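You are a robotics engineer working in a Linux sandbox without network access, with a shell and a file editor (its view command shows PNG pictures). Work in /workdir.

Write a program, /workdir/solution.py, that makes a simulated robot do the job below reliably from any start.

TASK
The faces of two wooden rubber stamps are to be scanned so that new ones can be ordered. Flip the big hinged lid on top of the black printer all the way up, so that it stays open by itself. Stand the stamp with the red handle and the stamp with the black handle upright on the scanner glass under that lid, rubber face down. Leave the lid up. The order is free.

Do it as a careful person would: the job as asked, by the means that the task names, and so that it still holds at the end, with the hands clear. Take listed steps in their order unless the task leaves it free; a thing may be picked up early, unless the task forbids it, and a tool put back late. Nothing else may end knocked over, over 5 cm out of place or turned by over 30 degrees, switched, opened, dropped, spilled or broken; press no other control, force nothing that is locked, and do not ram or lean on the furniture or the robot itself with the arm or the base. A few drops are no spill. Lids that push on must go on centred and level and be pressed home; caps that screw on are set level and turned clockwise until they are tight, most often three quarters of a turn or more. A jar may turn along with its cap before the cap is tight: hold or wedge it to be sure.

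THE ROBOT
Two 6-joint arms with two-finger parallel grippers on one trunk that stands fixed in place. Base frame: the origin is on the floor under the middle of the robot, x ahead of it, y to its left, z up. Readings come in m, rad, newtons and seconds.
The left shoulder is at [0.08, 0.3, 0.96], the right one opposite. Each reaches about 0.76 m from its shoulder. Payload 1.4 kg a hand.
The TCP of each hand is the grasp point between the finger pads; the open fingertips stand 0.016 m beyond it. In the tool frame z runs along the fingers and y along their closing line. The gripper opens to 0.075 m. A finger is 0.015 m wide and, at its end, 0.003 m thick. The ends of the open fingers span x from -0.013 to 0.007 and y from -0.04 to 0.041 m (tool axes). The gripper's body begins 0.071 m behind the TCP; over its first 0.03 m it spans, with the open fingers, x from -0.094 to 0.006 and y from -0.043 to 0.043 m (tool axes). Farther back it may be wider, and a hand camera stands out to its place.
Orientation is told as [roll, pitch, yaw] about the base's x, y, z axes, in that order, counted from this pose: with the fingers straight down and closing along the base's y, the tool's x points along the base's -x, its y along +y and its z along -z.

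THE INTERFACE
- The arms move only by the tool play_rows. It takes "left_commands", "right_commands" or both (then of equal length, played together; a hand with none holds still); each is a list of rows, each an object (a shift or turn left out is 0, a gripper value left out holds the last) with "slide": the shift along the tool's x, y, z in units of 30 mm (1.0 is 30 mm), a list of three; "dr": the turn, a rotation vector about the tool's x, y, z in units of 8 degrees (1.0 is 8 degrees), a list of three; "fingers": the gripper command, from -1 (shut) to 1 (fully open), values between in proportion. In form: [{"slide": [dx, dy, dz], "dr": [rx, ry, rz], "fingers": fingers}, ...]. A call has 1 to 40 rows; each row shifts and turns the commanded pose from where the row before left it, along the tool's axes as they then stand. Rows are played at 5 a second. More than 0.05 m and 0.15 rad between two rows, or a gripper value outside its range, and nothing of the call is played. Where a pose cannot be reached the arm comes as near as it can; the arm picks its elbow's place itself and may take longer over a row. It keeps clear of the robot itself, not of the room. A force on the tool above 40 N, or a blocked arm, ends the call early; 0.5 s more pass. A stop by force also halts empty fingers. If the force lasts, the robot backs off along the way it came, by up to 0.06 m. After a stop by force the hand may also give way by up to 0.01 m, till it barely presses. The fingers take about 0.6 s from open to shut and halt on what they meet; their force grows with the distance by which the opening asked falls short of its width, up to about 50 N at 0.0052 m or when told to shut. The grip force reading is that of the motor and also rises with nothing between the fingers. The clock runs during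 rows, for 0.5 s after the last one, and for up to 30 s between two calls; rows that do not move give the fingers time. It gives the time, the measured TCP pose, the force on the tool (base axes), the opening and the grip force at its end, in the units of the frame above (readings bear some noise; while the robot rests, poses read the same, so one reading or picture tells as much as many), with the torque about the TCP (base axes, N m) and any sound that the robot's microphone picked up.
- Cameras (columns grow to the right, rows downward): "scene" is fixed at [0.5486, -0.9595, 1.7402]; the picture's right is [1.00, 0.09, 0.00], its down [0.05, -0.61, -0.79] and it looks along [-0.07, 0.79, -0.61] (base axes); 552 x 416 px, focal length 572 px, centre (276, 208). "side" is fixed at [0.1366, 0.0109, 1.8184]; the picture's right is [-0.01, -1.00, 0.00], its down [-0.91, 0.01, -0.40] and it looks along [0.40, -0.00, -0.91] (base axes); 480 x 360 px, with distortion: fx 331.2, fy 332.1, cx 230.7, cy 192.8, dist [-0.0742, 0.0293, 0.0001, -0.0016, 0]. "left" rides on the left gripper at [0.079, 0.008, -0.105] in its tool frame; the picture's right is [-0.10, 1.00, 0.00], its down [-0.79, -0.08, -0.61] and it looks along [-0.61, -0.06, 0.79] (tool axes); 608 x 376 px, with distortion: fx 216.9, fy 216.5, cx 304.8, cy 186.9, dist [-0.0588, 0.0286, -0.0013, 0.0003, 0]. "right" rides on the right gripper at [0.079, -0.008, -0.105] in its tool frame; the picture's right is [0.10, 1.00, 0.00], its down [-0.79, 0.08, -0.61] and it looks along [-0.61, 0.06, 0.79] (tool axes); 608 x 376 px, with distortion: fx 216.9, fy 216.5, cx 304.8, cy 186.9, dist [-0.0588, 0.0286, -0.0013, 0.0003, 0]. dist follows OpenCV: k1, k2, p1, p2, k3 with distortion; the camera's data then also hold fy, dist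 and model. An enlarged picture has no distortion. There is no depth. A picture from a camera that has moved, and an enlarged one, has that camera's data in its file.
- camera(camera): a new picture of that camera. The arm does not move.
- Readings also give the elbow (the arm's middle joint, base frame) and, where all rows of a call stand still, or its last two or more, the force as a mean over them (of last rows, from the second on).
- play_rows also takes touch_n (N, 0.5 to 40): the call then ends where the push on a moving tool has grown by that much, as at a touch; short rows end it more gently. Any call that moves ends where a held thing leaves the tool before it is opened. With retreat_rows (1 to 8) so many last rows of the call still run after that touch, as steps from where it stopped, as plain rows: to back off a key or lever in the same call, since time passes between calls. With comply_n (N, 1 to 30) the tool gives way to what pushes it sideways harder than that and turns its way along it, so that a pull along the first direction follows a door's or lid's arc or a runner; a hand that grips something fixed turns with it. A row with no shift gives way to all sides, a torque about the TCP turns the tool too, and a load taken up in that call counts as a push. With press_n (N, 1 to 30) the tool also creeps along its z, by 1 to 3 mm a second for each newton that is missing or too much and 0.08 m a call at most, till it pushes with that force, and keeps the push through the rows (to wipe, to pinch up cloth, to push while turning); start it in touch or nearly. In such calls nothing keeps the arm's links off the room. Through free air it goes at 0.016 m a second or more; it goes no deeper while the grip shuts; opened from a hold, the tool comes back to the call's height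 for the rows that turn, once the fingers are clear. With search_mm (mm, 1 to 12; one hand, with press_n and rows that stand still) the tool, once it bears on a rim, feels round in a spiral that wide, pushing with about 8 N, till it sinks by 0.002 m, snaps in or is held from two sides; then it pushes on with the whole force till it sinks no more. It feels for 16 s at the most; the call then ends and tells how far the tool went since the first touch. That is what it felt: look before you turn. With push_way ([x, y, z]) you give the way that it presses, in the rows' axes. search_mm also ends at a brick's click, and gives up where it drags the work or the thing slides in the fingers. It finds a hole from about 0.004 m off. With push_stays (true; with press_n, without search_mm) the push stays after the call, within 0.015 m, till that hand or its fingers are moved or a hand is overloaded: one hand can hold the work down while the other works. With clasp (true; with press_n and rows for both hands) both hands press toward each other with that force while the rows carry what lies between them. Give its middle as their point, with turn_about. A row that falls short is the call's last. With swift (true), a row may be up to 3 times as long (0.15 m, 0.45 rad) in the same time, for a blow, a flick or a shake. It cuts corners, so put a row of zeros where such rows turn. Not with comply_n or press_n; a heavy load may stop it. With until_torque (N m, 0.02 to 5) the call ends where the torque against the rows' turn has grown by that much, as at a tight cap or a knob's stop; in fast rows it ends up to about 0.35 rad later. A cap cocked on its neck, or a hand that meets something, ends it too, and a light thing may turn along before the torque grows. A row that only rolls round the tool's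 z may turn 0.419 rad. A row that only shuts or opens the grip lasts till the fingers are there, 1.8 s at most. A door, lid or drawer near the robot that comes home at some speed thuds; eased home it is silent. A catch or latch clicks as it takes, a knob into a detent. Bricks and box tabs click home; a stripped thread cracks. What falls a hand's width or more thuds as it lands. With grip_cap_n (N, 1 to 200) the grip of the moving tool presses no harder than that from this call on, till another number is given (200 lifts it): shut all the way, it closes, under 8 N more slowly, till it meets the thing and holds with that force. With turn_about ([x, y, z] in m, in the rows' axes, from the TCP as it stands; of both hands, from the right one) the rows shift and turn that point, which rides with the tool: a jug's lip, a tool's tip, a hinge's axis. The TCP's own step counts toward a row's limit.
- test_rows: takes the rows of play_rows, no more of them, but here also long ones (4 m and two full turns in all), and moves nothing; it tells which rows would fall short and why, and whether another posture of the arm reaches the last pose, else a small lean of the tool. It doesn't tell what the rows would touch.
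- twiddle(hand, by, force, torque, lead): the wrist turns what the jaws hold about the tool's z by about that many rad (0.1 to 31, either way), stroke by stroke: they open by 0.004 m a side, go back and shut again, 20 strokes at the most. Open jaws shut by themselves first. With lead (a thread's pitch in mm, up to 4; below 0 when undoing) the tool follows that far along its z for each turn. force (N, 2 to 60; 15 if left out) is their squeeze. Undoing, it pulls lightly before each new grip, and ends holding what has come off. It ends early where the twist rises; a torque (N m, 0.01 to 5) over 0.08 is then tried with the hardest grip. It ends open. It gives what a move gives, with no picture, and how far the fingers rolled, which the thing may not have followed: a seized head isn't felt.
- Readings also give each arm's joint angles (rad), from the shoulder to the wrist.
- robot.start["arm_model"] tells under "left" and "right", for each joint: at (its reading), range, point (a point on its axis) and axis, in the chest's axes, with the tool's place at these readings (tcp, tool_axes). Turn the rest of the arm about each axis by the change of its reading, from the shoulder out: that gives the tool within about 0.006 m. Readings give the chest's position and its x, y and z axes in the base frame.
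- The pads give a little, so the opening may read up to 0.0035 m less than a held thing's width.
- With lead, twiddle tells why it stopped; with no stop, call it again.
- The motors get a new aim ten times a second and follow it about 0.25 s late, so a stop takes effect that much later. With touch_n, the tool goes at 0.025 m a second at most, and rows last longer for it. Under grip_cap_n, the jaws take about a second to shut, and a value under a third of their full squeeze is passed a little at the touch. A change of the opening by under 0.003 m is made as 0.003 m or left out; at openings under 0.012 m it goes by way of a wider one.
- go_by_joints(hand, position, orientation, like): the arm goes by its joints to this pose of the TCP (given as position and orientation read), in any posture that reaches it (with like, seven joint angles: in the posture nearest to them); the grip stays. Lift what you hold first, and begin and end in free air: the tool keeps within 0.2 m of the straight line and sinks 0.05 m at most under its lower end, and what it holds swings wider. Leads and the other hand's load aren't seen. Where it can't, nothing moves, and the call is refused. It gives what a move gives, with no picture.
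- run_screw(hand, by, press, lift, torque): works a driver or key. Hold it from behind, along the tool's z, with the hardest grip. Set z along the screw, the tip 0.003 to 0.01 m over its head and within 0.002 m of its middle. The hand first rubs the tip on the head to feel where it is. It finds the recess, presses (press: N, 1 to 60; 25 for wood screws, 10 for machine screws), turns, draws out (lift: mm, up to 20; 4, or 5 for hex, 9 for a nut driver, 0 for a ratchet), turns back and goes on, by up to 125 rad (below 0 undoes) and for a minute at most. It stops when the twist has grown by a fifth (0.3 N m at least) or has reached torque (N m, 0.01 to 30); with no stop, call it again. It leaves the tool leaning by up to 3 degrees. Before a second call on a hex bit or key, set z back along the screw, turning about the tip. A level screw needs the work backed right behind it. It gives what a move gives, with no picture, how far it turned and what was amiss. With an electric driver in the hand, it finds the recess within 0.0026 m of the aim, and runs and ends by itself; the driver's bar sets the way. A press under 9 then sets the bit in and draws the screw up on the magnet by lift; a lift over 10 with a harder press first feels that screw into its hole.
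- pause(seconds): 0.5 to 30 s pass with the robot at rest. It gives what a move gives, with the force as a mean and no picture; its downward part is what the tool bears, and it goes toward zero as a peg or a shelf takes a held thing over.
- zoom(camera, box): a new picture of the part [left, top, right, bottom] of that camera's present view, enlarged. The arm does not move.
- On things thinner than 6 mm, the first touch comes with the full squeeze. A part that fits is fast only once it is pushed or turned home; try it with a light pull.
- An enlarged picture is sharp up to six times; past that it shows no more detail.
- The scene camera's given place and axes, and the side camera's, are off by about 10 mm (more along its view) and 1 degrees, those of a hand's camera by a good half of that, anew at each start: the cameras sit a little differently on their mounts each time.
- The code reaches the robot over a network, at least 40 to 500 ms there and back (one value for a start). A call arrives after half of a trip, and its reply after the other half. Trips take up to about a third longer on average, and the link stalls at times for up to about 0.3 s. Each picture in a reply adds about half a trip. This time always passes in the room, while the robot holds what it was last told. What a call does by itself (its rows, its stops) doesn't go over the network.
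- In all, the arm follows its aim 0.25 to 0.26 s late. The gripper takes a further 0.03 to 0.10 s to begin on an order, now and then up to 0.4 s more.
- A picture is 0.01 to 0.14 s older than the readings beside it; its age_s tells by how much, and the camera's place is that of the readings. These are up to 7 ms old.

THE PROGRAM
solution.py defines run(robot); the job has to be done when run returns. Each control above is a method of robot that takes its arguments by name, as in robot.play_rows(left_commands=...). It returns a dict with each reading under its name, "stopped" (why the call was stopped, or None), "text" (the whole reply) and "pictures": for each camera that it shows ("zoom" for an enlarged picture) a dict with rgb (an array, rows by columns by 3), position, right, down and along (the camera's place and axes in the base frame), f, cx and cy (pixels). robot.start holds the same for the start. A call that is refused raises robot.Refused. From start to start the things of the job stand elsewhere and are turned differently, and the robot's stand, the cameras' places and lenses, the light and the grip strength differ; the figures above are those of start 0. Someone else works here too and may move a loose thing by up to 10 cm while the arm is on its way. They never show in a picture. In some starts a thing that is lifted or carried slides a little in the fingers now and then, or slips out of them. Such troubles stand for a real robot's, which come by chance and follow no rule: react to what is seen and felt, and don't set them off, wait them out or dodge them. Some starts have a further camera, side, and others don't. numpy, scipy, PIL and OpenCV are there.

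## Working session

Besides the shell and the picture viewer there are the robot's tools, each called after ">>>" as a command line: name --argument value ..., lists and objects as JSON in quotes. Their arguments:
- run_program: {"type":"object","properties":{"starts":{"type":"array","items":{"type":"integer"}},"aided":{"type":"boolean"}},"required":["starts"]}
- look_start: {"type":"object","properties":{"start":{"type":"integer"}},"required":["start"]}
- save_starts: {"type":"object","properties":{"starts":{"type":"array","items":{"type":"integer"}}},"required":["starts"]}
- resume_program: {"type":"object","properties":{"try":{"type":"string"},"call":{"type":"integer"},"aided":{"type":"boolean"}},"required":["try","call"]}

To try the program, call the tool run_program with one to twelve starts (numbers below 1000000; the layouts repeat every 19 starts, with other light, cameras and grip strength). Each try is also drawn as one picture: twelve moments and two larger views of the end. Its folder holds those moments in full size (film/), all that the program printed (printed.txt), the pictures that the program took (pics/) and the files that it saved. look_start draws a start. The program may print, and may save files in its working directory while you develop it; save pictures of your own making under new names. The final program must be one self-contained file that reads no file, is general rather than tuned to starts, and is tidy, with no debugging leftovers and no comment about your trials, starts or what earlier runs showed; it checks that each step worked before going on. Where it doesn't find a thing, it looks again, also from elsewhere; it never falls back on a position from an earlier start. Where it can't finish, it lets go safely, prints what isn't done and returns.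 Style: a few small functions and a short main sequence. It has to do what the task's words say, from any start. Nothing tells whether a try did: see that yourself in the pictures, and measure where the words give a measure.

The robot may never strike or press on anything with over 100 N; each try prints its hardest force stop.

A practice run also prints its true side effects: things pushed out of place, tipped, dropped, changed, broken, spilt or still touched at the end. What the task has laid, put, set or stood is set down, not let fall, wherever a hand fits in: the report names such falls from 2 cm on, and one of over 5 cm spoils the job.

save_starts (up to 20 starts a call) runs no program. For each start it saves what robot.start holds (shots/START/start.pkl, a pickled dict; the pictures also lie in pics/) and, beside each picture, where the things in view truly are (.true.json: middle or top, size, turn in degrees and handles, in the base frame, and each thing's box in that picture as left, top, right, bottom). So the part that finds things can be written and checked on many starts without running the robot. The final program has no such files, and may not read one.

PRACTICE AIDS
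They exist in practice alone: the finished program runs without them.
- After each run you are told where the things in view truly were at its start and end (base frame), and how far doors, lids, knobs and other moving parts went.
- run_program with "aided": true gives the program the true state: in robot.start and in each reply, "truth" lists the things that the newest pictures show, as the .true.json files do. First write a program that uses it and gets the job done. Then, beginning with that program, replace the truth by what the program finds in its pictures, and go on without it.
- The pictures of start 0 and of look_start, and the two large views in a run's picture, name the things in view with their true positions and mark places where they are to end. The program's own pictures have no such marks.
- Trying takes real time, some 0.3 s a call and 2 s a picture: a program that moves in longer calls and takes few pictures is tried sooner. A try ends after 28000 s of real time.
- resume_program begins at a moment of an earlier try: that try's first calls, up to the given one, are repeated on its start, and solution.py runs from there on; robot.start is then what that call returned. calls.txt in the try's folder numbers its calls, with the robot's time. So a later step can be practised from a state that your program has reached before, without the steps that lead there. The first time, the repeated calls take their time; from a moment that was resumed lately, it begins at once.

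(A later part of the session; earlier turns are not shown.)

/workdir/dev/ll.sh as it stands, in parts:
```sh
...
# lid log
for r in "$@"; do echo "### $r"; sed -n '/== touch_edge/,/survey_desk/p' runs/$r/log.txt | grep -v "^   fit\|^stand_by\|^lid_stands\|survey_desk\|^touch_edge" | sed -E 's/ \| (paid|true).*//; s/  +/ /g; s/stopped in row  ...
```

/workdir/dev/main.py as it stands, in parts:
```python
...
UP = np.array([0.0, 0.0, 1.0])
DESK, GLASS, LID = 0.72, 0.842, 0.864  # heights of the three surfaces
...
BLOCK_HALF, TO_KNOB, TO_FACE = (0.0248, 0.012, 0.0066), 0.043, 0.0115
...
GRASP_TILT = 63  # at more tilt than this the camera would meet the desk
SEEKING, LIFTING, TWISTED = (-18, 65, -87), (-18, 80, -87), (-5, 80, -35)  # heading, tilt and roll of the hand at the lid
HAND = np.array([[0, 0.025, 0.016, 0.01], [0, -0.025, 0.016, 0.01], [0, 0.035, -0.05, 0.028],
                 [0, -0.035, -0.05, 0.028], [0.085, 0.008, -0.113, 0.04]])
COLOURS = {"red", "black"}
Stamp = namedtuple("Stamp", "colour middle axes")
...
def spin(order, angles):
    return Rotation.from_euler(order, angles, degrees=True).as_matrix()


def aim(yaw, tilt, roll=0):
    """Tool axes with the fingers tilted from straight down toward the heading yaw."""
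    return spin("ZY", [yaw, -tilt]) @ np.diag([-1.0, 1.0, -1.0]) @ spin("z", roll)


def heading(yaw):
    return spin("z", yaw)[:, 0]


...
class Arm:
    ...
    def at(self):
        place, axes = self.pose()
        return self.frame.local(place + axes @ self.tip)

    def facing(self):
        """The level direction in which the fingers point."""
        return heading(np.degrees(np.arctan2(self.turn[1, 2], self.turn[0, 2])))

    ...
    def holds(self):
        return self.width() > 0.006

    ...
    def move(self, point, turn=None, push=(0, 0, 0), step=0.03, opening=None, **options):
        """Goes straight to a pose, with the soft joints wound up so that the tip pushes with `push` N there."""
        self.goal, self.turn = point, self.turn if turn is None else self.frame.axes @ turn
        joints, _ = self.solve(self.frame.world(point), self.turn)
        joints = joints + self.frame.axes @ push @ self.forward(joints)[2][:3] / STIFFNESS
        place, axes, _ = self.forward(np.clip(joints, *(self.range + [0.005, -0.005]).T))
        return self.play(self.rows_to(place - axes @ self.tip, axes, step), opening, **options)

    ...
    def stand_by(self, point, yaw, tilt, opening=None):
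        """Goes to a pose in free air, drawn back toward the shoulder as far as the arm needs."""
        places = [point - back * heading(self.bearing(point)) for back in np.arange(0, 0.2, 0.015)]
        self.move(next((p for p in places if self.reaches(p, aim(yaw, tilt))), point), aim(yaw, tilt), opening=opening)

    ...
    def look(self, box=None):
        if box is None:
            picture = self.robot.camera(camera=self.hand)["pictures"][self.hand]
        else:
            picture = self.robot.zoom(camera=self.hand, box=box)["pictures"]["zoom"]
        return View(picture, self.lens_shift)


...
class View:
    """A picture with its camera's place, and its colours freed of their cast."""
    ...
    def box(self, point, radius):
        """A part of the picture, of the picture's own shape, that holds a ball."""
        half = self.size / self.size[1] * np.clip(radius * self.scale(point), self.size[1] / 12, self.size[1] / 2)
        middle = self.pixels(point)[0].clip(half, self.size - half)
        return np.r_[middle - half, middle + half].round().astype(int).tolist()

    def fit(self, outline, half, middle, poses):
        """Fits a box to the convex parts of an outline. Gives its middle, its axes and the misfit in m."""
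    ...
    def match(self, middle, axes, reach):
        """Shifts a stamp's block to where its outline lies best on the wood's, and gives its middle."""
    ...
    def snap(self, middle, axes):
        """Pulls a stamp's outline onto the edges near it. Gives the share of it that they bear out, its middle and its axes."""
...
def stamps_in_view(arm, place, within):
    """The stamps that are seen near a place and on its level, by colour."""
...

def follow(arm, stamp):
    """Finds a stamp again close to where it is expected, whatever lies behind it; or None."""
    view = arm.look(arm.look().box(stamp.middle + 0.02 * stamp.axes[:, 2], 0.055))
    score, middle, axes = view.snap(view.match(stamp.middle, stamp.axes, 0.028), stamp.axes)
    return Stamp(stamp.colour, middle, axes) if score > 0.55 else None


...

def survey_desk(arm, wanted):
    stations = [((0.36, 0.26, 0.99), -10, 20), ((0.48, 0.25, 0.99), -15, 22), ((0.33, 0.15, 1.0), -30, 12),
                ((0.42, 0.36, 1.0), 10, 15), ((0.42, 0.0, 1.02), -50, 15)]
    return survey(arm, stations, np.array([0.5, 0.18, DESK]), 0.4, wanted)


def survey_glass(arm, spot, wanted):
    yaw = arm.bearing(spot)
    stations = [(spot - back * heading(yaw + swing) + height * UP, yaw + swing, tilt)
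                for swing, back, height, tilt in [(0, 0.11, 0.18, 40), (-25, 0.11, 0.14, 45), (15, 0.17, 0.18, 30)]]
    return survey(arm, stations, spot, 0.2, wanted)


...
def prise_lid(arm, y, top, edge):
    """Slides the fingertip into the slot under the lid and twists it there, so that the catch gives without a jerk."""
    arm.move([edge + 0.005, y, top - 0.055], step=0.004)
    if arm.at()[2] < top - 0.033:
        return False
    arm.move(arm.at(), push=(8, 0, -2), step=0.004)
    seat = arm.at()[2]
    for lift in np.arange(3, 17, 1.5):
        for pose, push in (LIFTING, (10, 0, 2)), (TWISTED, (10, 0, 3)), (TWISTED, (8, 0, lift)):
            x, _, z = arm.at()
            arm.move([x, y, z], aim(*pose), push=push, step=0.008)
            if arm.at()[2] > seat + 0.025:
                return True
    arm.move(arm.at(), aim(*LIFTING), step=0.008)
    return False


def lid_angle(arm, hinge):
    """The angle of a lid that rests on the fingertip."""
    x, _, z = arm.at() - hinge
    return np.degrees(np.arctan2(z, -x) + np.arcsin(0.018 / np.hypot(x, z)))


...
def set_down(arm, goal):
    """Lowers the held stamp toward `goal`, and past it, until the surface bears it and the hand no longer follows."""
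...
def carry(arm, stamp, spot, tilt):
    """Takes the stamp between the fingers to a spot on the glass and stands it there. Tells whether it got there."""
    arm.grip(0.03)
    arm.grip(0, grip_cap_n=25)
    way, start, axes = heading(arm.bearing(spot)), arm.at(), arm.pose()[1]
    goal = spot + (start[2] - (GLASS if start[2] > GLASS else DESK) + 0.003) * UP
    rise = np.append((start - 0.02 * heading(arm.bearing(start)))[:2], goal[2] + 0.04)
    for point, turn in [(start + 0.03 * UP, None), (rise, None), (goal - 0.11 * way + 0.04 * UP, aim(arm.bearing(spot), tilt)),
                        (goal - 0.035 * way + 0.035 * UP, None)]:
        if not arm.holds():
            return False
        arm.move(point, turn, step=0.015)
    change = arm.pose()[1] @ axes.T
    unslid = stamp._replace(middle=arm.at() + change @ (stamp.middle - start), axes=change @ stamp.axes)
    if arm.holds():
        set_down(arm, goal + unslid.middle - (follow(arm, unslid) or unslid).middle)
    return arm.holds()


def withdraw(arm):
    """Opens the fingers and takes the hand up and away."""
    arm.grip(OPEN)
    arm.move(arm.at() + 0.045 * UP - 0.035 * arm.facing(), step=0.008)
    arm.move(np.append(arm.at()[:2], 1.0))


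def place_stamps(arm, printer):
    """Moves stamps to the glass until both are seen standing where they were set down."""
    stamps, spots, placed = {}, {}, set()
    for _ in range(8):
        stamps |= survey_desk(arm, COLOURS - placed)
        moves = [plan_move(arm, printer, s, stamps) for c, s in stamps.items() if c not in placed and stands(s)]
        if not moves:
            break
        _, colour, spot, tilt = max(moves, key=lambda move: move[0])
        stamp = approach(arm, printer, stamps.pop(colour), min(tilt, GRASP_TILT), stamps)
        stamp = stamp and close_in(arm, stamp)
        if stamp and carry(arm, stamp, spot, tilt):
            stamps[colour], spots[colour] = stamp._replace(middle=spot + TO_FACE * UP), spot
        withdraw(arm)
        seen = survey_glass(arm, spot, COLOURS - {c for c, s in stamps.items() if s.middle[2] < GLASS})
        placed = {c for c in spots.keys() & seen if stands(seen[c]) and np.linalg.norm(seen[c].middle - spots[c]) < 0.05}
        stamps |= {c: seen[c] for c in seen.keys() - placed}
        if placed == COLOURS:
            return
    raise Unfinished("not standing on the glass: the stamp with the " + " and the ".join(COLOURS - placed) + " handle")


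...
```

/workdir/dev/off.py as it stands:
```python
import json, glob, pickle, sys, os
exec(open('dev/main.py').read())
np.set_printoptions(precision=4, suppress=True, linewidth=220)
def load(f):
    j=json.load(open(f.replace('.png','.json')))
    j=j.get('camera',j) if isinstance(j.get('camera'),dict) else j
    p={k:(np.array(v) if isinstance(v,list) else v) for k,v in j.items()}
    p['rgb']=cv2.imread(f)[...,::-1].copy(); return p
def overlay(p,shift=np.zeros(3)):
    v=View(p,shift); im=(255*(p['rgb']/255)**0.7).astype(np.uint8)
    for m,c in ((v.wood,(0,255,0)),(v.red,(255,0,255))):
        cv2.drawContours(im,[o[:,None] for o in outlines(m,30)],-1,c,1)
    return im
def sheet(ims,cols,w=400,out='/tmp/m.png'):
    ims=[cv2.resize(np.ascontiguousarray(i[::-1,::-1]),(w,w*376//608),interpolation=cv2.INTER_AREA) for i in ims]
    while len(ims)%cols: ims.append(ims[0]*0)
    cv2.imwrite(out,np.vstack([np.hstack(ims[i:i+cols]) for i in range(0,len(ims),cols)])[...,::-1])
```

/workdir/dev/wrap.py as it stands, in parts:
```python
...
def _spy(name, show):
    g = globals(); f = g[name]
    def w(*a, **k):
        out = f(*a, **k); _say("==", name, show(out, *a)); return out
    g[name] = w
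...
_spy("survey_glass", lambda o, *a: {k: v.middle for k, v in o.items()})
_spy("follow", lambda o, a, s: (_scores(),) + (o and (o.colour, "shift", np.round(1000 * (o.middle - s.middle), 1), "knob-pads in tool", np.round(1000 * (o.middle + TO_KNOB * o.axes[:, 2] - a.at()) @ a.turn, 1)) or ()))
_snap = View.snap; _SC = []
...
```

```bash
cd /workdir && python3 - <<'E'
s=open('dev/main.py').read()
def rep(old,new):
    global s
    assert s.count(old)==1, old
    s=s.replace(old,new)
rep("""SEEKING, LIFTING, TWISTED = (-18, 65, -87), (-18, 80, -87), (-5, 80, -35)  # heading, tilt and roll of the hand at the lid
""","""SEEKING, LIFTING = (-18, 65, -87), (-18, 80, -87)  # heading, tilt and roll of the hand at the lid
""")
rep(s[s.index('    """Slides the fingertip into the slot'):s.index("def lid_angle(")],
'''    """Slides the fingertip squarely into the slot under the lid and twists it, so that the catch gives without a jerk."""
    arm.move([edge + 0.005, y, top - 0.055], step=0.004)
    if arm.at()[2] < top - 0.033:
        return False
    arm.move(arm.at(), push=(8, 0, -2), step=0.004)
    seat = arm.at()[2]
    arm.move(arm.at(), aim(*LIFTING), push=(10, 0, 0), step=0.008)
    for lift in np.arange(5, 18, 2):
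        for roll, push in (-90, (10, 0, 0)), (-65, (10, 0, 0)), (-35, (10, 0, 2)), (-35, (8, 0, lift)):
            x, _, z = arm.at()
            arm.move([x, y, z], aim(0, 88, roll), push=push, step=0.008)
            if arm.at()[2] > seat + 0.025:
                return True
    arm.move(arm.at(), aim(*LIFTING), step=0.008)
    return False


''')
rep(s[s.index('def follow('):s.index("def survey_desk(")],
'''def follow(arm, stamp, leans=(0,)):
    """Finds a stamp again near where it is expected, leaning aside by one of the angles, whatever is behind it; or None."""
    view = arm.look(arm.look().box(stamp.middle + 0.02 * stamp.axes[:, 2], 0.055))
    poses = [Rotation.from_rotvec(lean * arm.facing(), degrees=True).as_matrix() @ stamp.axes for lean in leans]
    score, middle, axes = max((view.snap(view.match(stamp.middle, p, 0.028), p) for p in poses), key=lambda fit: fit[0])
    return Stamp(stamp.colour, middle, axes) if score > 0.55 else None


def survey(arm, stations, place, within, wanted, expected=()):
    """The stamps round a place by colour, looked for from one station after another until the wanted ones are seen."""
    stamps, place = {}, place + TO_FACE * UP
    for point, yaw, tilt in stations:
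        arm.stand_by(point, yaw, tilt, opening=0)
        stamps = stamps_in_view(arm, place, within) | stamps
        stamps |= {s.colour: s for s in [follow(arm, s) for s in expected if s.colour not in stamps] if s}
        if wanted <= set(stamps):
            break
    return {c: s._replace(middle=np.append(s.middle[:2], place[2])) for c, s in stamps.items()}


''')
rep('''def survey_glass(arm, spot, wanted):''','''def survey_glass(arm, spot, stamps):''')
rep('''    return survey(arm, stations, spot, 0.2, wanted)
''','''    wanted = COLOURS - {c for c, s in stamps.items() if s.middle[2] < GLASS}
    return survey(arm, stations, spot, 0.2, wanted, [s for s in stamps.values() if s.middle[2] > GLASS])
''')
rep('''    """Takes the stamp between the fingers to a spot on the glass and stands it there. Tells whether it got there."""''',
    '''    """Takes the stamp between the fingers to a spot on the glass. Gives it as it stands there, or None if it was lost."""''')
rep('''        if not arm.holds():
            return False
''','''        if not arm.holds():
            return None
''')
rep('''        set_down(arm, goal + unslid.middle - (follow(arm, unslid) or unslid).middle)
    return arm.holds()
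''','''        set_down(arm, goal + unslid.middle - (follow(arm, unslid, (0, -15, 15)) or unslid).middle)
    return unslid._replace(middle=spot + TO_FACE * UP) if arm.holds() else None
''')
rep('''        if stamp and carry(arm, stamp, spot, tilt):
            stamps[colour], spots[colour] = stamp._replace(middle=spot + TO_FACE * UP), spot
        withdraw(arm)
        seen = survey_glass(arm, spot, COLOURS - {c for c, s in stamps.items() if s.middle[2] < GLASS})
''','''        stamp = stamp and carry(arm, stamp, spot, tilt)
        if stamp:
            stamps[colour], spots[colour] = stamp, spot
        withdraw(arm)
        seen = survey_glass(arm, spot, stamps)
''')
open('dev/main.py','w').write(s)
w=open('dev/wrap.py').read()
w=w.replace('_spy("follow", lambda o, a, s:','_spy("follow", lambda o, a, s, *_:')
open('dev/wrap.py','w').write(w)
E
cat > /tmp/t22.py <<'E'
exec(open('dev/off.py').read())
import re
r='runs/042_start2008'
T=open(r+'/log.txt').read()
N=lambda s:np.array(re.findall(r'-?\d+\.?\d*(?:e-?\d+)?',s),float)
shift=N(re.search(r'== calibrate_camera (.*)',T)[1])/1000
tilt=Rotation.align_vectors([[0,0.1,0.99]],[UP])[0].as_matrix()
v=View(load(r+'/pics/176_zoom.png'),shift); tip=np.array([0.6184,-0.0204,0.9445])
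for lean in (0,-15,15):
    p=Rotation.from_rotvec(lean*heading(-31),degrees=True).as_matrix()@tilt@spin('z',-138)
    m=tip-0.043*tilt[:,2]; sc,mm,ax=v.snap(v.match(m,p,0.028),p); print(lean,round(sc,2),1000*(mm-m),ax[:,2].round(2))
for n in ('186','190','193'):
    v=View(load(f'{r}/pics/{n}_zoom.png'),shift)
    for m,yaw in ((0.6507,-0.0417,0.8535),-138),((0.6135,-0.1016,0.8535),-77):
        out=[]
        for dy in (-10,0,10):
            p=tilt@spin('z',yaw+dy); sc,mm,ax=v.snap(v.match(np.array(m),p,0.028),p); out.append((round(float(sc),2),(1000*(mm-m)).round().tolist()))
        print(n,yaw,out)
E
python3 /tmp/t22.py; python3 - <<'E'
import json,glob
for k in range(19):
    f=glob.glob(f'/workdir/shots/{k}/pics/*scene.true.json')[0]; j=json.load(open(f)); j=j if isinstance(j,list) else j.get('things',j)
    print(k,[t['pivot'][:2] for t in j if t['name']=='scanner lid'],end=' ')
E
```

```text
0 0.45 [ 13.8421 -21.4415  -6.0164] [-0.04  0.28  0.96]
-15 0.88 [-5.6587 -9.35    0.9506] [0.1  0.37 0.92]
15 0.25 [-32.851   -2.1561  -3.1682] [-0.13 -0.15  0.98]
186 -138 [(0.96, [-12.0, -17.0, 21.0]), (0.96, [-11.0, -17.0, 21.0]), (0.96, [-11.0, -17.0, 21.0])]
186 -77 [(0.92, [5.0, -5.0, 24.0]), (0.92, [6.0, -5.0, 24.0]), (0.92, [6.0, -5.0, 24.0])]
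190 -138 [(0.95, [-9.0, -9.0, 18.0]), (0.95, [-8.0, -10.0, 18.0]), (0.95, [-9.0, -10.0, 18.0])]
190 -77 [(0.83, [4.0, 7.0, 24.0]), (0.81, [4.0, 7.0, 24.0]), (0.8, [4.0, 7.0, 24.0])]
193 -138 [(0.81, [-12.0, -15.0, 18.0]), (0.83, [-11.0, -15.0, 17.0]), (0.81, [-11.0, -15.0, 17.0])]
193 -77 [(0.9, [6.0, -2.0, 21.0]), (0.9, [7.0, -3.0, 20.0]), (0.9, [6.0, -2.0, 21.0])]
0 [[0.789, -0.102]] 1 [[0.789, -0.152]] 2 [[0.839, -0.152]] 3 [[0.789, -0.152]] 4 [[0.839, -0.152]] 5 [[0.839, -0.102]] 6 [[0.789, -0.102]] 7 [[0.789, -0.102]] 8 [[0.839, -0.152]] 9 [[0.839, -0.102]] 10 [[0.839, -0.102]] 11 [[0.789, -0.102]] 12 [[0.739, -0.102]] 13 [[0.789, -0.152]] 14 [[0.739, -0.052]] 15 [[0.789, -0.152]] 16 [[0.789, -0.102]] 17 [[0.839, -0.052]] 18 [[0.839, -0.102]] 
```

```bash
cd /workdir && cp dev/main.py dev/main_v9.py && cat dev/main.py dev/wrap.py > solution.py && python3 -c "import solution" && rm -f log.txt
```

```text
(no output)
```

>>> run_program --starts '[2500,2008,2007,2503,2506,2510]' --aided true

```text
start 2500: the program ran to its end; ended at 227 s after 158 calls; force stops 0; side effects: none; picture: runs/045_start2500/film.png
truly, at the start (base frame, m): scanner lid middle [0.664, -0.07, 0.855], turned to -0.0 degrees (shut 0.0, open 88.0); paid stamp middle [0.436, 0.152, 0.754], turned 44.0 degrees; scanner glass top [0.663, -0.07, 0.842], turned -90.0 degrees; true copy stamp middle [0.389, 0.297, 0.754], turned 48.0 degrees; printer power key middle [0.561, -0.254, 0.864], slid to -0.0 (shut 0.0, open 0.002); printer copy key middle [0.587, -0.254, 0.864], slid to -0.0 (shut 0.0, open 0.002); printer test page key middle [0.613, -0.254, 0.864], slid to -0.0 (shut 0.0, open 0.002); handwritten note middle [0.545, -0.404, 0.75], its own corners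 [[0.452, -0.452, 0.75], [0.626, -0.471, 0.75], [0.638, -0.356, 0.75], [0.464, -0.338, 0.75]], 100% lying open; printer head cleaning key middle [0.639, -0.254, 0.864], slid to -0.0 (shut 0.0, open 0.002); printer output flap middle [0.535, -0.102, 0.787], turned to 0.0 degrees (shut 0.0, open 88.0); paper slip middle [0.424, -0.095, 0.72], its own corners [[0.415, -0.145, 0.72], [0.474, -0.08, 0.72], [0.434, -0.044, 0.72], [0.375, -0.109, 0.72]], 100% lying open; usb lead middle [0.544, -0.543, 0.768]; power strip switch middle [0.667, -0.431, 0.783], turned to 12.0 degrees (shut -12.0, open 12.0); paper cassette middle [0.609, -0.102, 0.734], slid to 0.0 (shut 0.0, open 0.165); wad of copy paper middle [0.623, -0.102, 0.733], turned -90.0 degrees; printer plug middle [0.711, -0.421, 0.784], turned 12.0 degrees
truly, at the end (base frame, m): scanner lid middle [0.783, -0.069, 0.987], turned to 88.0 degrees (shut 0.0, open 88.0); paid stamp middle [0.625, -0.051, 0.876], turned 36.0 degrees; scanner glass top [0.668, -0.069, 0.842], turned -90.0 degrees; true copy stamp middle [0.662, 0.011, 0.876], turned 62.0 degrees; printer power key middle [0.566, -0.253, 0.864], slid to -0.0 (shut 0.0, open 0.002); printer copy key middle [0.592, -0.253, 0.864], slid to -0.0 (shut 0.0, open 0.002); printer test page key middle [0.618, -0.253, 0.864], slid to -0.0 (shut 0.0, open 0.002); printer head cleaning key middle [0.644, -0.253, 0.864], slid to -0.0 (shut 0.0, open 0.002); handwritten note middle [0.545, -0.404, 0.75], its own corners [[0.452, -0.452, 0.75], [0.626, -0.471, 0.75], [0.638, -0.356, 0.75], [0.464, -0.338, 0.75]], 100% lying open; printer output flap middle [0.541, -0.101, 0.787], turned to 0.0 degrees (shut 0.0, open 88.0); usb lead middle [0.544, -0.543, 0.768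]; paper slip middle [0.424, -0.095, 0.72], its own corners [[0.415, -0.145, 0.72], [0.474, -0.08, 0.72], [0.434, -0.044, 0.72], [0.375, -0.109, 0.72]], 100% lying open; power strip switch middle [0.667, -0.431, 0.783], turned to 12.0 degrees (shut -12.0, open 12.0); calculator zero key middle [0.461, -0.637, 0.781], slid to -0.0 (shut 0.0, open 0.002); calculator point key middle [0.48, -0.64, 0.781], slid to -0.0 (shut 0.0, open 0.002); printer plug middle [0.711, -0.421, 0.784], turned 12.0 degrees
truly, parts that move: scanner lid turns from 0 (shut) to 88 (open) degrees: -0 at the start, -0 to 88 on the way, 88 at the end; printer power key slides from 0 (shut) to 2 (open) mm: -0 at the start, -0 to -0 on the way, -0 at the end; printer copy key slides from 0 (shut) to 2 (open) mm: -0 at the start, -0 to -0 on the way, -0 at the end; printer test page key slides from 0 (shut) to 2 (open) mm: -0 at the start, -0 to -0 on the way, -0 at the end; printer head cleaning key slides from 0 (shut) to 2 (open) mm: -0 at the start, -0 to -0 on the way, -0 at the end; printer output flap turns from 0 (shut) to 88 (open) degrees: 0 at the start, 0 to 0 on the way, 0 at the end; power strip switch turns from -12 (shut) to 12 (open) degrees: 12 at the start, 12 to 12 on the way, 12 at the end; paper cassette slides from 0 (shut) to 165 (open) mm: 0 at the start, 0 to 0 on the way, 0 at the end

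start 2008: the program ran to its end; ended at 263 s after 155 calls; force stops 0; side effects: none; picture: runs/045_start2008/film.png
truly, at the start (base frame, m): scanner lid middle [0.664, -0.12, 0.855], turned to -0.0 degrees (shut 0.0, open 88.0); paid stamp middle [0.402, 0.121, 0.754], turned -138.0 degrees; scanner glass top [0.663, -0.12, 0.842], turned -90.0 degrees; true copy stamp middle [0.499, 0.304, 0.754], turned -42.0 degrees; printer power key middle [0.561, -0.304, 0.864], slid to -0.0 (shut 0.0, open 0.002); printer copy key middle [0.587, -0.304, 0.864], slid to -0.0 (shut 0.0, open 0.002); printer output flap middle [0.535, -0.152, 0.787], turned to 0.0 degrees (shut 0.0, open 88.0); paper slip middle [0.424, -0.145, 0.72], its own corners [[0.415, -0.195, 0.72], [0.474, -0.13, 0.72], [0.434, -0.094, 0.72], [0.375, -0.159, 0.72]], 100% lying open; handwritten note middle [0.545, -0.454, 0.75], its own corners [[0.452, -0.502, 0.75], [0.626, -0.521, 0.75], [0.638, -0.406, 0.75], [0.464, -0.388, 0.75]], 100% lying open; paper cassette middle [0.609, -0.152, 0.734], slid to 0.0 (shut 0.0, open 0.165); wad of copy paper middle [0.623, -0.152, 0.733], turned -90.0 degrees; power strip switch middle [0.667, -0.481, 0.783], turned to 12.0 degrees (shut -12.0, open 12.0); usb lead middle [0.544, -0.593, 0.768]; printer middle [0.681, -0.152, 0.794], turned -90.0 degrees; printer cord middle [0.73, -0.388, 0.763]; printer plug middle [0.711, -0.471, 0.784], turned 12.0 degrees
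truly, at the end (base frame, m): scanner lid middle [0.788, -0.119, 0.987], turned to 88.0 degrees (shut 0.0, open 88.0); paid stamp middle [0.655, -0.047, 0.876], turned -137.0 degrees; scanner glass top [0.673, -0.119, 0.842], turned -90.0 degrees; true copy stamp middle [0.618, -0.103, 0.876], turned -80.0 degrees; printer power key middle [0.571, -0.303, 0.864], slid to -0.0 (shut 0.0, open 0.002); printer copy key middle [0.597, -0.303, 0.864], slid to -0.0 (shut 0.0, open 0.002); printer test page key middle [0.623, -0.303, 0.864], slid to -0.0 (shut 0.0, open 0.002); printer head cleaning key middle [0.649, -0.303, 0.864], slid to -0.0 (shut 0.0, open 0.002); printer output flap middle [0.545, -0.151, 0.787], turned to 0.0 degrees (shut 0.0, open 88.0); handwritten note middle [0.545, -0.454, 0.75], its own corners [[0.452, -0.502, 0.75], [0.626, -0.52, 0.75], [0.638, -0.406, 0.75], [0.464, -0.388, 0.75]], 100% lying open; paper slip middle [0.424, -0.145, 0.72], its own corners [[0.415, -0.195, 0.72], [0.474, -0.13, 0.72], [0.434, -0.094, 0.72], [0.375, -0.159, 0.72]], 100% lying open; usb lead middle [0.544, -0.593, 0.768]; power strip switch middle [0.667, -0.476, 0.783], turned to 12.0 degrees (shut -12.0, open 12.0); paper cassette middle [0.619, -0.151, 0.734], slid to 0.0 (shut 0.0, open 0.165); wad of copy paper middle [0.633, -0.151, 0.733], turned -90.0 degrees; printer plug middle [0.711, -0.468, 0.784], turned 10.0 degrees
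truly, parts that move: scanner lid turns from 0 (shut) to 88 (open) degrees: -0 at the start, -0 to 88 on the way, 88 at the end; printer power key slides from 0 (shut) to 2 (open) mm: -0 at the start, -0 to -0 on the way, -0 at the end; printer copy key slides from 0 (shut) to 2 (open) mm: -0 at the start, -0 to -0 on the way, -0 at the end; printer output flap turns from 0 (shut) to 88 (open) degrees: 0 at the start, 0 to 0 on the way, 0 at the end; paper cassette slides from 0 (shut) to 165 (open) mm: 0 at the start, 0 to 0 on the way, 0 at the end; power strip switch turns from -12 (shut) to 12 (open) degrees: 12 at the start, 12 to 12 on the way, 12 at the end; printer test page key slides from 0 (shut) to 2 (open) mm: -0 at the start, -0 to -0 on the way, -0 at the end; printer head cleaning key slides from 0 (shut) to 2 (open) mm: -0 at the start, -0 to -0 on the way, -0 at the end

start 2007: the program ran to its end; ended at 208 s after 135 calls; force stops 0; side effects: none; picture: runs/045_start2007/film.png
truly, at the start (base frame, m): scanner lid middle [0.614, -0.07, 0.855], turned to -0.0 degrees (shut 0.0, open 88.0); paid stamp middle [0.348, 0.164, 0.754], turned -153.0 degrees; scanner glass top [0.613, -0.07, 0.842], turned -90.0 degrees; true copy stamp middle [0.504, 0.362, 0.754], turned -147.0 degrees; printer power key middle [0.511, -0.254, 0.864], slid to -0.0 (shut 0.0, open 0.002); printer copy key middle [0.537, -0.254, 0.864], slid to -0.0 (shut 0.0, open 0.002); printer test page key middle [0.563, -0.254, 0.864], slid to -0.0 (shut 0.0, open 0.002); printer head cleaning key middle [0.589, -0.254, 0.864], slid to -0.0 (shut 0.0, open 0.002); handwritten note middle [0.495, -0.404, 0.75], its own corners [[0.402, -0.452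, 0.75], [0.576, -0.471, 0.75], [0.588, -0.356, 0.75], [0.414, -0.338, 0.75]], 100% lying open; printer output flap middle [0.485, -0.102, 0.787], turned to 0.0 degrees (shut 0.0, open 88.0); paper slip middle [0.374, -0.095, 0.72], its own corners [[0.365, -0.145, 0.72], [0.424, -0.08, 0.72], [0.384, -0.044, 0.72], [0.325, -0.109, 0.72]], 100% lying open; power strip switch middle [0.617, -0.431, 0.783], turned to 12.0 degrees (shut -12.0, open 12.0); usb lead middle [0.494, -0.543, 0.768]; paper cassette middle [0.559, -0.102, 0.734], slid to 0.0 (shut 0.0, open 0.165); wad of copy paper middle [0.573, -0.102, 0.733], turned -90.0 degrees; printer plug middle [0.661, -0.421, 0.784], turned 12.0 degrees
truly, at the end (base frame, m): scanner lid middle [0.728, -0.069, 0.987], turned to 88.0 degrees (shut 0.0, open 88.0); paid stamp middle [0.617, 0.002, 0.876], turned 168.0 degrees; scanner glass top [0.614, -0.07, 0.842], turned -90.0 degrees; true copy stamp middle [0.575, -0.053, 0.876], turned 171.0 degrees; printer power key middle [0.512, -0.254, 0.864], slid to -0.0 (shut 0.0, open 0.002); printer copy key middle [0.538, -0.254, 0.864], slid to -0.0 (shut 0.0, open 0.002); printer test page key middle [0.564, -0.254, 0.864], slid to -0.0 (shut 0.0, open 0.002); printer head cleaning key middle [0.59, -0.254, 0.864], slid to -0.0 (shut 0.0, open 0.002); handwritten note middle [0.495, -0.404, 0.75], its own corners [[0.402, -0.452, 0.75], [0.576, -0.471, 0.75], [0.588, -0.356, 0.75], [0.414, -0.338, 0.75]], 100% lying open; printer output flap middle [0.486, -0.102, 0.787], turned to 0.0 degrees (shut 0.0, open 88.0); power strip switch middle [0.617, -0.431, 0.783], turned to 12.0 degrees (shut -12.0, open 12.0); usb lead middle [0.494, -0.543, 0.768]; paper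 slip middle [0.374, -0.095, 0.72], its own corners [[0.365, -0.145, 0.72], [0.424, -0.08, 0.72], [0.384, -0.044, 0.72], [0.325, -0.109, 0.72]], 100% lying open; printer plug middle [0.661, -0.421, 0.784], turned 12.0 degrees; power strip middle [0.661, -0.421, 0.765], turned 12.0 degrees; printer cord middle [0.681, -0.338, 0.763]
truly, parts that move: scanner lid turns from 0 (shut) to 88 (open) degrees: -0 at the start, -0 to 88 on the way, 88 at the end; printer power key slides from 0 (shut) to 2 (open) mm: -0 at the start, -0 to -0 on the way, -0 at the end; printer copy key slides from 0 (shut) to 2 (open) mm: -0 at the start, -0 to -0 on the way, -0 at the end; printer test page key slides from 0 (shut) to 2 (open) mm: -0 at the start, -0 to -0 on the way, -0 at the end; printer head cleaning key slides from 0 (shut) to 2 (open) mm: -0 at the start, -0 to -0 on the way, -0 at the end; printer output flap turns from 0 (shut) to 88 (open) degrees: 0 at the start, 0 to 0 on the way, 0 at the end; power strip switch turns from -12 (shut) to 12 (open) degrees: 12 at the start, 12 to 12 on the way, 12 at the end; paper cassette slides from 0 (shut) to 165 (open) mm: 0 at the start, 0 to 0 on the way, 0 at the end

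start 2503: the program ran to its end; ended at 174 s after 136 calls; force stops 0; side effects: none; picture: runs/045_start2503/film.png
truly, at the start (base frame, m): scanner lid middle [0.614, -0.02, 0.855], turned to -0.0 degrees (shut 0.0, open 88.0); paid stamp middle [0.391, 0.247, 0.754], turned 147.0 degrees; scanner glass top [0.613, -0.02, 0.842], turned -90.0 degrees; true copy stamp middle [0.472, 0.342, 0.754], turned -40.0 degrees; printer power key middle [0.511, -0.204, 0.864], slid to -0.0 (shut 0.0, open 0.002); printer copy key middle [0.537, -0.204, 0.864], slid to -0.0 (shut 0.0, open 0.002); handwritten note middle [0.495, -0.354, 0.75], its own corners [[0.402, -0.402, 0.75], [0.576, -0.421, 0.75], [0.588, -0.306, 0.75], [0.414, -0.288, 0.75]], 100% lying open; printer test page key middle [0.563, -0.204, 0.864], slid to -0.0 (shut 0.0, open 0.002); printer head cleaning key middle [0.589, -0.204, 0.864], slid to -0.0 (shut 0.0, open 0.002); usb lead middle [0.494, -0.493, 0.768]; power strip switch middle [0.617, -0.381, 0.783], turned to 12.0 degrees (shut -12.0, open 12.0); printer output flap middle [0.485, -0.052, 0.787], turned to 0.0 degrees (shut 0.0, open 88.0); printer plug middle [0.661, -0.371, 0.784], turned 12.0 degrees; power strip middle [0.661, -0.371, 0.765], turned 12.0 degrees; paper slip middle [0.374, -0.045, 0.72], its own corners [[0.365, -0.095, 0.72], [0.424, -0.03, 0.72], [0.384, 0.006, 0.72], [0.325, -0.059, 0.72]], 100% lying open; calculator zero key middle [0.411, -0.587, 0.781], slid to -0.0 (shut 0.0, open 0.002)
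truly, at the end (base frame, m): scanner lid middle [0.731, -0.019, 0.987], turned to 88.0 degrees (shut 0.0, open 88.0); paid stamp middle [0.612, 0.046, 0.876], turned 109.0 degrees; scanner glass top [0.616, -0.02, 0.842], turned -90.0 degrees; true copy stamp middle [0.569, -0.014, 0.876], turned -74.0 degrees; printer power key middle [0.514, -0.204, 0.864], slid to -0.0 (shut 0.0, open 0.002); printer copy key middle [0.54, -0.204, 0.864], slid to -0.0 (shut 0.0, open 0.002); printer test page key middle [0.566, -0.204, 0.864], slid to -0.0 (shut 0.0, open 0.002); handwritten note middle [0.495, -0.354, 0.75], its own corners [[0.402, -0.402, 0.75], [0.576, -0.421, 0.75], [0.588, -0.306, 0.75], [0.414, -0.288, 0.75]], 100% lying open; printer head cleaning key middle [0.592, -0.204, 0.864], slid to -0.0 (shut 0.0, open 0.002); usb lead middle [0.494, -0.493, 0.768]; power strip switch middle [0.617, -0.381, 0.783], turned to 12.0 degrees (shut -12.0, open 12.0); calculator zero key middle [0.411, -0.587, 0.781], slid to -0.0 (shut 0.0, open 0.002); calculator point key middle [0.43, -0.59, 0.781], slid to -0.0 (shut 0.0, open 0.002); printer plug middle [0.661, -0.371, 0.784], turned 12.0 degrees; calculator all clear key middle [0.449, -0.594, 0.781], slid to -0.0 (shut 0.0, open 0.002); printer output flap middle [0.488, -0.052, 0.787], turned to 0.0 degrees (shut 0.0, open 88.0)
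truly, parts that move: scanner lid turns from 0 (shut) to 88 (open) degrees: -0 at the start, -0 to 88 on the way, 88 at the end; printer power key slides from 0 (shut) to 2 (open) mm: -0 at the start, -0 to -0 on the way, -0 at the end; printer copy key slides from 0 (shut) to 2 (open) mm: -0 at the start, -0 to -0 on the way, -0 at the end; printer test page key slides from 0 (shut) to 2 (open) mm: -0 at the start, -0 to -0 on the way, -0 at the end; printer head cleaning key slides from 0 (shut) to 2 (open) mm: -0 at the start, -0 to -0 on the way, -0 at the end; power strip switch turns from -12 (shut) to 12 (open) degrees: 12 at the start, 12 to 12 on the way, 12 at the end; printer output flap turns from 0 (shut) to 88 (open) degrees: 0 at the start, 0 to 0 on the way, 0 at the end; calculator zero key slides from 0 (shut) to 2 (open) mm: -0 at the start, -0 to -0 on the way, -0 at the end

start 2506: the program ran to its end; ended at 201 s after 140 calls; force stops 1, the hardest at 53 N; side effects: none; picture: runs/045_start2506/film.png
truly, at the start (base frame, m): scanner lid middle [0.714, -0.02, 0.855], turned to -0.0 degrees (shut 0.0, open 88.0); paid stamp middle [0.449, 0.249, 0.754], turned -60.0 degrees; scanner glass top [0.713, -0.02, 0.842], turned -90.0 degrees; true copy stamp middle [0.611, 0.412, 0.754], turned -62.0 degrees; printer power key middle [0.611, -0.204, 0.864], slid to -0.0 (shut 0.0, open 0.002); handwritten note middle [0.595, -0.354, 0.75], its own corners [[0.502, -0.402, 0.75], [0.676, -0.421, 0.75], [0.688, -0.306, 0.75], [0.514, -0.288, 0.75]], 100% lying open; printer copy key middle [0.637, -0.204, 0.864], slid to -0.0 (shut 0.0, open 0.002); printer test page key middle [0.663, -0.204, 0.864], slid to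 -0.0 (shut 0.0, open 0.002); usb lead middle [0.594, -0.493, 0.768]; printer head cleaning key middle [0.689, -0.204, 0.864], slid to -0.0 (shut 0.0, open 0.002); paper slip middle [0.474, -0.045, 0.72], its own corners [[0.465, -0.095, 0.72], [0.524, -0.03, 0.72], [0.484, 0.006, 0.72], [0.425, -0.059, 0.72]], 100% lying open; printer output flap middle [0.585, -0.052, 0.787], turned to 0.0 degrees (shut 0.0, open 88.0); calculator zero key middle [0.511, -0.587, 0.781], slid to -0.0 (shut 0.0, open 0.002); calculator point key middle [0.53, -0.59, 0.781], slid to -0.0 (shut 0.0, open 0.002); calculator double zero key middle [0.507, -0.607, 0.781], slid to -0.0 (shut 0.0, open 0.002); power strip switch middle [0.717, -0.381, 0.783], turned to 12.0 degrees (shut -12.0, open 12.0)
truly, at the end (base frame, m): scanner lid middle [0.838, -0.018, 0.987], turned to 88.0 degrees (shut 0.0, open 88.0); paid stamp middle [0.675, 0.006, 0.876], turned -78.0 degrees; scanner glass top [0.723, -0.018, 0.842], turned -90.0 degrees; true copy stamp middle [0.707, 0.066, 0.876], turned -95.0 degrees; printer power key middle [0.621, -0.202, 0.864], slid to -0.0 (shut 0.0, open 0.002); printer copy key middle [0.647, -0.202, 0.864], slid to -0.0 (shut 0.0, open 0.002); handwritten note middle [0.595, -0.354, 0.75], its own corners [[0.502, -0.402, 0.75], [0.676, -0.42, 0.75], [0.688, -0.306, 0.75], [0.514, -0.288, 0.75]], 100% lying open; printer test page key middle [0.673, -0.202, 0.864], slid to -0.0 (shut 0.0, open 0.002); usb lead middle [0.594, -0.493, 0.768]; calculator zero key middle [0.511, -0.587, 0.781], slid to -0.0 (shut 0.0, open 0.002); printer head cleaning key middle [0.699, -0.202, 0.864], slid to -0.0 (shut 0.0, open 0.002); calculator point key middle [0.53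, -0.59, 0.781], slid to -0.0 (shut 0.0, open 0.002); calculator double zero key middle [0.507, -0.607, 0.781], slid to -0.0 (shut 0.0, open 0.002); calculator all clear key middle [0.549, -0.594, 0.781], slid to -0.0 (shut 0.0, open 0.002); calculator one key middle [0.526, -0.611, 0.781], slid to -0.0 (shut 0.0, open 0.002); calculator clear entry key middle [0.567, -0.598, 0.781], slid to -0.0 (shut 0.0, open 0.002)
truly, parts that move: scanner lid turns from 0 (shut) to 88 (open) degrees: -0 at the start, -0 to 88 on the way, 88 at the end; printer power key slides from 0 (shut) to 2 (open) mm: -0 at the start, -0 to -0 on the way, -0 at the end; printer copy key slides from 0 (shut) to 2 (open) mm: -0 at the start, -0 to -0 on the way, -0 at the end; printer test page key slides from 0 (shut) to 2 (open) mm: -0 at the start, -0 to -0 on the way, -0 at the end; printer head cleaning key slides from 0 (shut) to 2 (open) mm: -0 at the start, -0 to -0 on the way, -0 at the end; printer output flap turns from 0 (shut) to 88 (open) degrees: 0 at the start, 0 to 0 on the way, 0 at the end; calculator zero key slides from 0 (shut) to 2 (open) mm: -0 at the start, -0 to -0 on the way, -0 at the end; calculator point key slides from 0 (shut) to 2 (open) mm: -0 at the start, -0 to -0 on the way, -0 at the end

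start 2510: the program ran to its end; ended at 232 s after 148 calls; force stops 1, the hardest at 40 N; side effects: none; picture: runs/045_start2510/film.png
truly, at the start (base frame, m): scanner lid middle [0.714, -0.12, 0.855], turned to -0.0 degrees (shut 0.0, open 88.0); paid stamp middle [0.41, 0.15, 0.754], turned 158.0 degrees; scanner glass top [0.713, -0.12, 0.842], turned -90.0 degrees; true copy stamp middle [0.592, 0.072, 0.754], turned -146.0 degrees; printer power key middle [0.611, -0.304, 0.864], slid to -0.0 (shut 0.0, open 0.002); paper slip middle [0.474, -0.145, 0.72], its own corners [[0.465, -0.195, 0.72], [0.524, -0.13, 0.72], [0.484, -0.094, 0.72], [0.425, -0.159, 0.72]], 100% lying open; printer copy key middle [0.637, -0.304, 0.864], slid to -0.0 (shut 0.0, open 0.002); printer output flap middle [0.585, -0.152, 0.787], turned to 0.0 degrees (shut 0.0, open 88.0); printer test page key middle [0.663, -0.304, 0.864], slid to -0.0 (shut 0.0, open 0.002); handwritten note middle [0.595, -0.454, 0.75], its own corners [[0.502, -0.502, 0.75], [0.676, -0.521, 0.75], [0.688, -0.406, 0.75], [0.514, -0.388, 0.75]], 100% lying open; printer head cleaning key middle [0.689, -0.304, 0.864], slid to -0.0 (shut 0.0, open 0.002); paper cassette middle [0.659, -0.152, 0.734], slid to 0.0 (shut 0.0, open 0.165); wad of copy paper middle [0.673, -0.152, 0.733], turned -90.0 degrees; usb lead middle [0.594, -0.593, 0.768]; power strip switch middle [0.717, -0.481, 0.783], turned to 12.0 degrees (shut -12.0, open 12.0); printer middle [0.731, -0.152, 0.794], turned -90.0 degrees
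truly, at the end (base frame, m): scanner lid middle [0.833, -0.119, 0.987], turned to 88.0 degrees (shut 0.0, open 88.0); paid stamp middle [0.706, -0.042, 0.876], turned 175.0 degrees; scanner glass top [0.719, -0.122, 0.842], turned -89.0 degrees; true copy stamp middle [0.662, -0.096, 0.876], turned -157.0 degrees; printer power key middle [0.62, -0.308, 0.864], slid to -0.0 (shut 0.0, open 0.002); printer copy key middle [0.646, -0.308, 0.864], slid to -0.0 (shut 0.0, open 0.002); printer test page key middle [0.672, -0.307, 0.864], slid to -0.0 (shut 0.0, open 0.002); printer output flap middle [0.592, -0.157, 0.787], turned to 0.0 degrees (shut 0.0, open 88.0); paper slip middle [0.474, -0.145, 0.72], its own corners [[0.465, -0.195, 0.72], [0.524, -0.13, 0.72], [0.484, -0.094, 0.72], [0.425, -0.159, 0.72]], 100% lying open; printer head cleaning key middle [0.698, -0.307, 0.864], slid to -0.0 (shut 0.0, open 0.002); handwritten note middle [0.595, -0.454, 0.75], its own corners [[0.502, -0.502, 0.75], [0.676, -0.52, 0.75], [0.688, -0.406, 0.75], [0.514, -0.388, 0.75]], 100% lying open; usb lead middle [0.594, -0.593, 0.768]; paper cassette middle [0.666, -0.155, 0.734], slid to 0.0 (shut 0.0, open 0.165); power strip switch middle [0.717, -0.476, 0.783], turned to 12.0 degrees (shut -12.0, open 12.0); wad of copy paper middle [0.679, -0.155, 0.733], turned -89.0 degrees; calculator zero key middle [0.511, -0.687, 0.781], slid to -0.0 (shut 0.0, open 0.002)
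truly, parts that move: scanner lid turns from 0 (shut) to 88 (open) degrees: -0 at the start, -0 to 88 on the way, 88 at the end; printer power key slides from 0 (shut) to 2 (open) mm: -0 at the start, -0 to -0 on the way, -0 at the end; printer copy key slides from 0 (shut) to 2 (open) mm: -0 at the start, -0 to -0 on the way, -0 at the end; printer output flap turns from 0 (shut) to 88 (open) degrees: 0 at the start, 0 to 0 on the way, 0 at the end; printer test page key slides from 0 (shut) to 2 (open) mm: -0 at the start, -0 to -0 on the way, -0 at the end; printer head cleaning key slides from 0 (shut) to 2 (open) mm: -0 at the start, -0 to -0 on the way, -0 at the end; paper cassette slides from 0 (shut) to 165 (open) mm: 0 at the start, 0 to 0 on the way, 0 at the end; power strip switch turns from -12 (shut) to 12 (open) degrees: 12 at the start, 12 to 12 on the way, 12 at the end
```

```bash
cd /workdir && for r in 045_start2506 045_start2510; do echo "## $r"; grep -B7 -A2 "passed its limit" runs/$r/log.txt | sed -E 's/ \| (paid|true).*//; s/  +/ /g; s/stopped in row ([0-9]+) \(right hand\): /STOP\1 /; s/ w 0\.0[0-9]*//; s/piv \[([0-9.]+),[^]]*\]/\1/; s/\] \[[-0-9. ]*\] F/] F/; s/the force on the tool passed its limit//' | cut -c1-140; done; for r in runs/045_*; do echo -n "$r: "; grep "^prise_lid" $r/log.txt | sed -E 's/.* lid ([-0-9.]+) .*/\1/' | tr '\n' ' '; echo -n " | "; grep "^raise_lid" $r/log.txt | head -2 | sed -E 's/.* lid ([-0-9.]+) .*/\1/' | tr '\n' ' '; grep -c "stopped in" $r/log.txt; done
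```

```text
## 045_start2506
ease_home:579 t89 [ 0.2036 -0.1 0.1726] e [-2.2 1.2 5.5] F [-12. -2. 0.] el52 lid 87.6 0.84
ease_home:579 t90 [ 0.2053 -0.0999 0.1728] e [-2.6 1.5 5.6] F [-17. -4. 1.] el51 lid 88.0 0.84
ease_home:579 t92 [ 0.2065 -0.0999 0.1726] e [-3.3 1.4 5.5] F [-17. -4. 0.] el50 lid 88.0 0.841
ease_home:579 t93 [ 0.2089 -0.1001 0.1728] e [-2.9 1.2 5.6] F [-26. -6. 2.] el49 lid 88.0 0.843
ease_home:579 t94 [ 0.2115 -0.0998 0.173 ] e [-2.6 1.4 5.7] F [-17. -3. 0.] el47 lid 88.0 0.845
ease_home:579 t95 [ 0.2125 -0.0994 0.1727] e [-3.6 1.8 5.4] F [-25. -5. 1.] el46 lid 88.0 0.845
ease_home:579 t96 [ 0.2147 -0.099 0.1728] e [-3.3 2.1 5.5] F [-23. -3. -1.] el44 lid 88.0 0.848
ease_home:579 t98 [ 0.215 -0.0982 0.175 ] e [-5.2 3.5 7.3] F [-4. -0. -1.] el42 STOP2  at 53 N (the reading lid 88.0 0.849
== raise_lid True
open_lid:611 t100 [ 0.1593 -0.1006 0.1587] e [ 4.2 -2.5 -15.7] F [11. 4. -4.] el76 lid 88.0 0.849
## 045_start2510
ease_home:579 t112 [ 0.236 -0.0965 0.1742] e [-2.8 3.1 8.9] F [-12. 0. 1.] el54 lid 86.5 0.84
ease_home:579 t114 [ 0.2375 -0.0964 0.1747] e [-3.2 3.1 9.4] F [-10. 0. 1.] el53 lid 87.0 0.84
ease_home:579 t115 [ 0.2403 -0.0962 0.1746] e [-2.4 3.3 9.3] F [-21. -2. 2.] el51 lid 87.8 0.84
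ease_home:579 t116 [ 0.2413 -0.0963 0.1746] e [-3.3 3.2 9.2] F [-16. -2. 1.] el50 lid 88.0 0.84
ease_home:579 t118 [ 0.2427 -0.0961 0.1745] e [-3.8 3.5 9.1] F [-25. -2. 2.] el49 lid 88.0 0.841
ease_home:579 t119 [ 0.2452 -0.0962 0.1749] e [-3.5 3.2 9.6] F [-24. -1. -0.] el47 lid 88.0 0.843
ease_home:579 t120 [ 0.2473 -0.096 0.1747] e [-3.4 3.4 9.4] F [-29. -3. 1.] el45 lid 88.0 0.844
ease_home:579 t122 [ 0.247 -0.0956 0.178 ] e [-5.5 4. 12.3] F [-7. -1. 0.] el45 STOP2  at 40 N (the reading lid 88.0 0.845
== raise_lid True
open_lid:611 t124 [ 0.1907 -0.0981 0.1637] e [ 3.5 -2.8 -13.5] F [ 9. 1. -3.] el78 lid 88.0 0.845
runs/045_start2007: -0.0 0.0 0.1 0.5 2.4 5.0 5.1 5.1  | 5.2 7.8 0
runs/045_start2008: -0.0 0.0 -0.0 0.2 2.7 4.8 4.8 4.8 4.8 6.3 6.3 6.5 6.5 7.7 8.7 10.0 10.0  | 10.3 16.0 3
runs/045_start2500: -0.0 0.0 0.1 0.0 1.1 3.3 3.3 3.0 3.4 5.4 5.4 6.0 6.0 6.7 7.1 8.9 8.9 9.6 14.7  | 21.7 22.8 3
runs/045_start2503: -0.0 0.0 0.0 0.2 1.2 4.7 4.7  | 5.5 9.9 0
runs/045_start2506: 0.0 0.0 -0.0 0.2 2.6 4.1 4.1 3.5 3.5 5.9 6.5  | 9.1 12.2 1
runs/045_start2510: 0.0 0.0 -0.0 0.1 2.8 4.1 4.1 3.4 3.4 6.1 7.1 9.3  | 9.3 12.7 1
```

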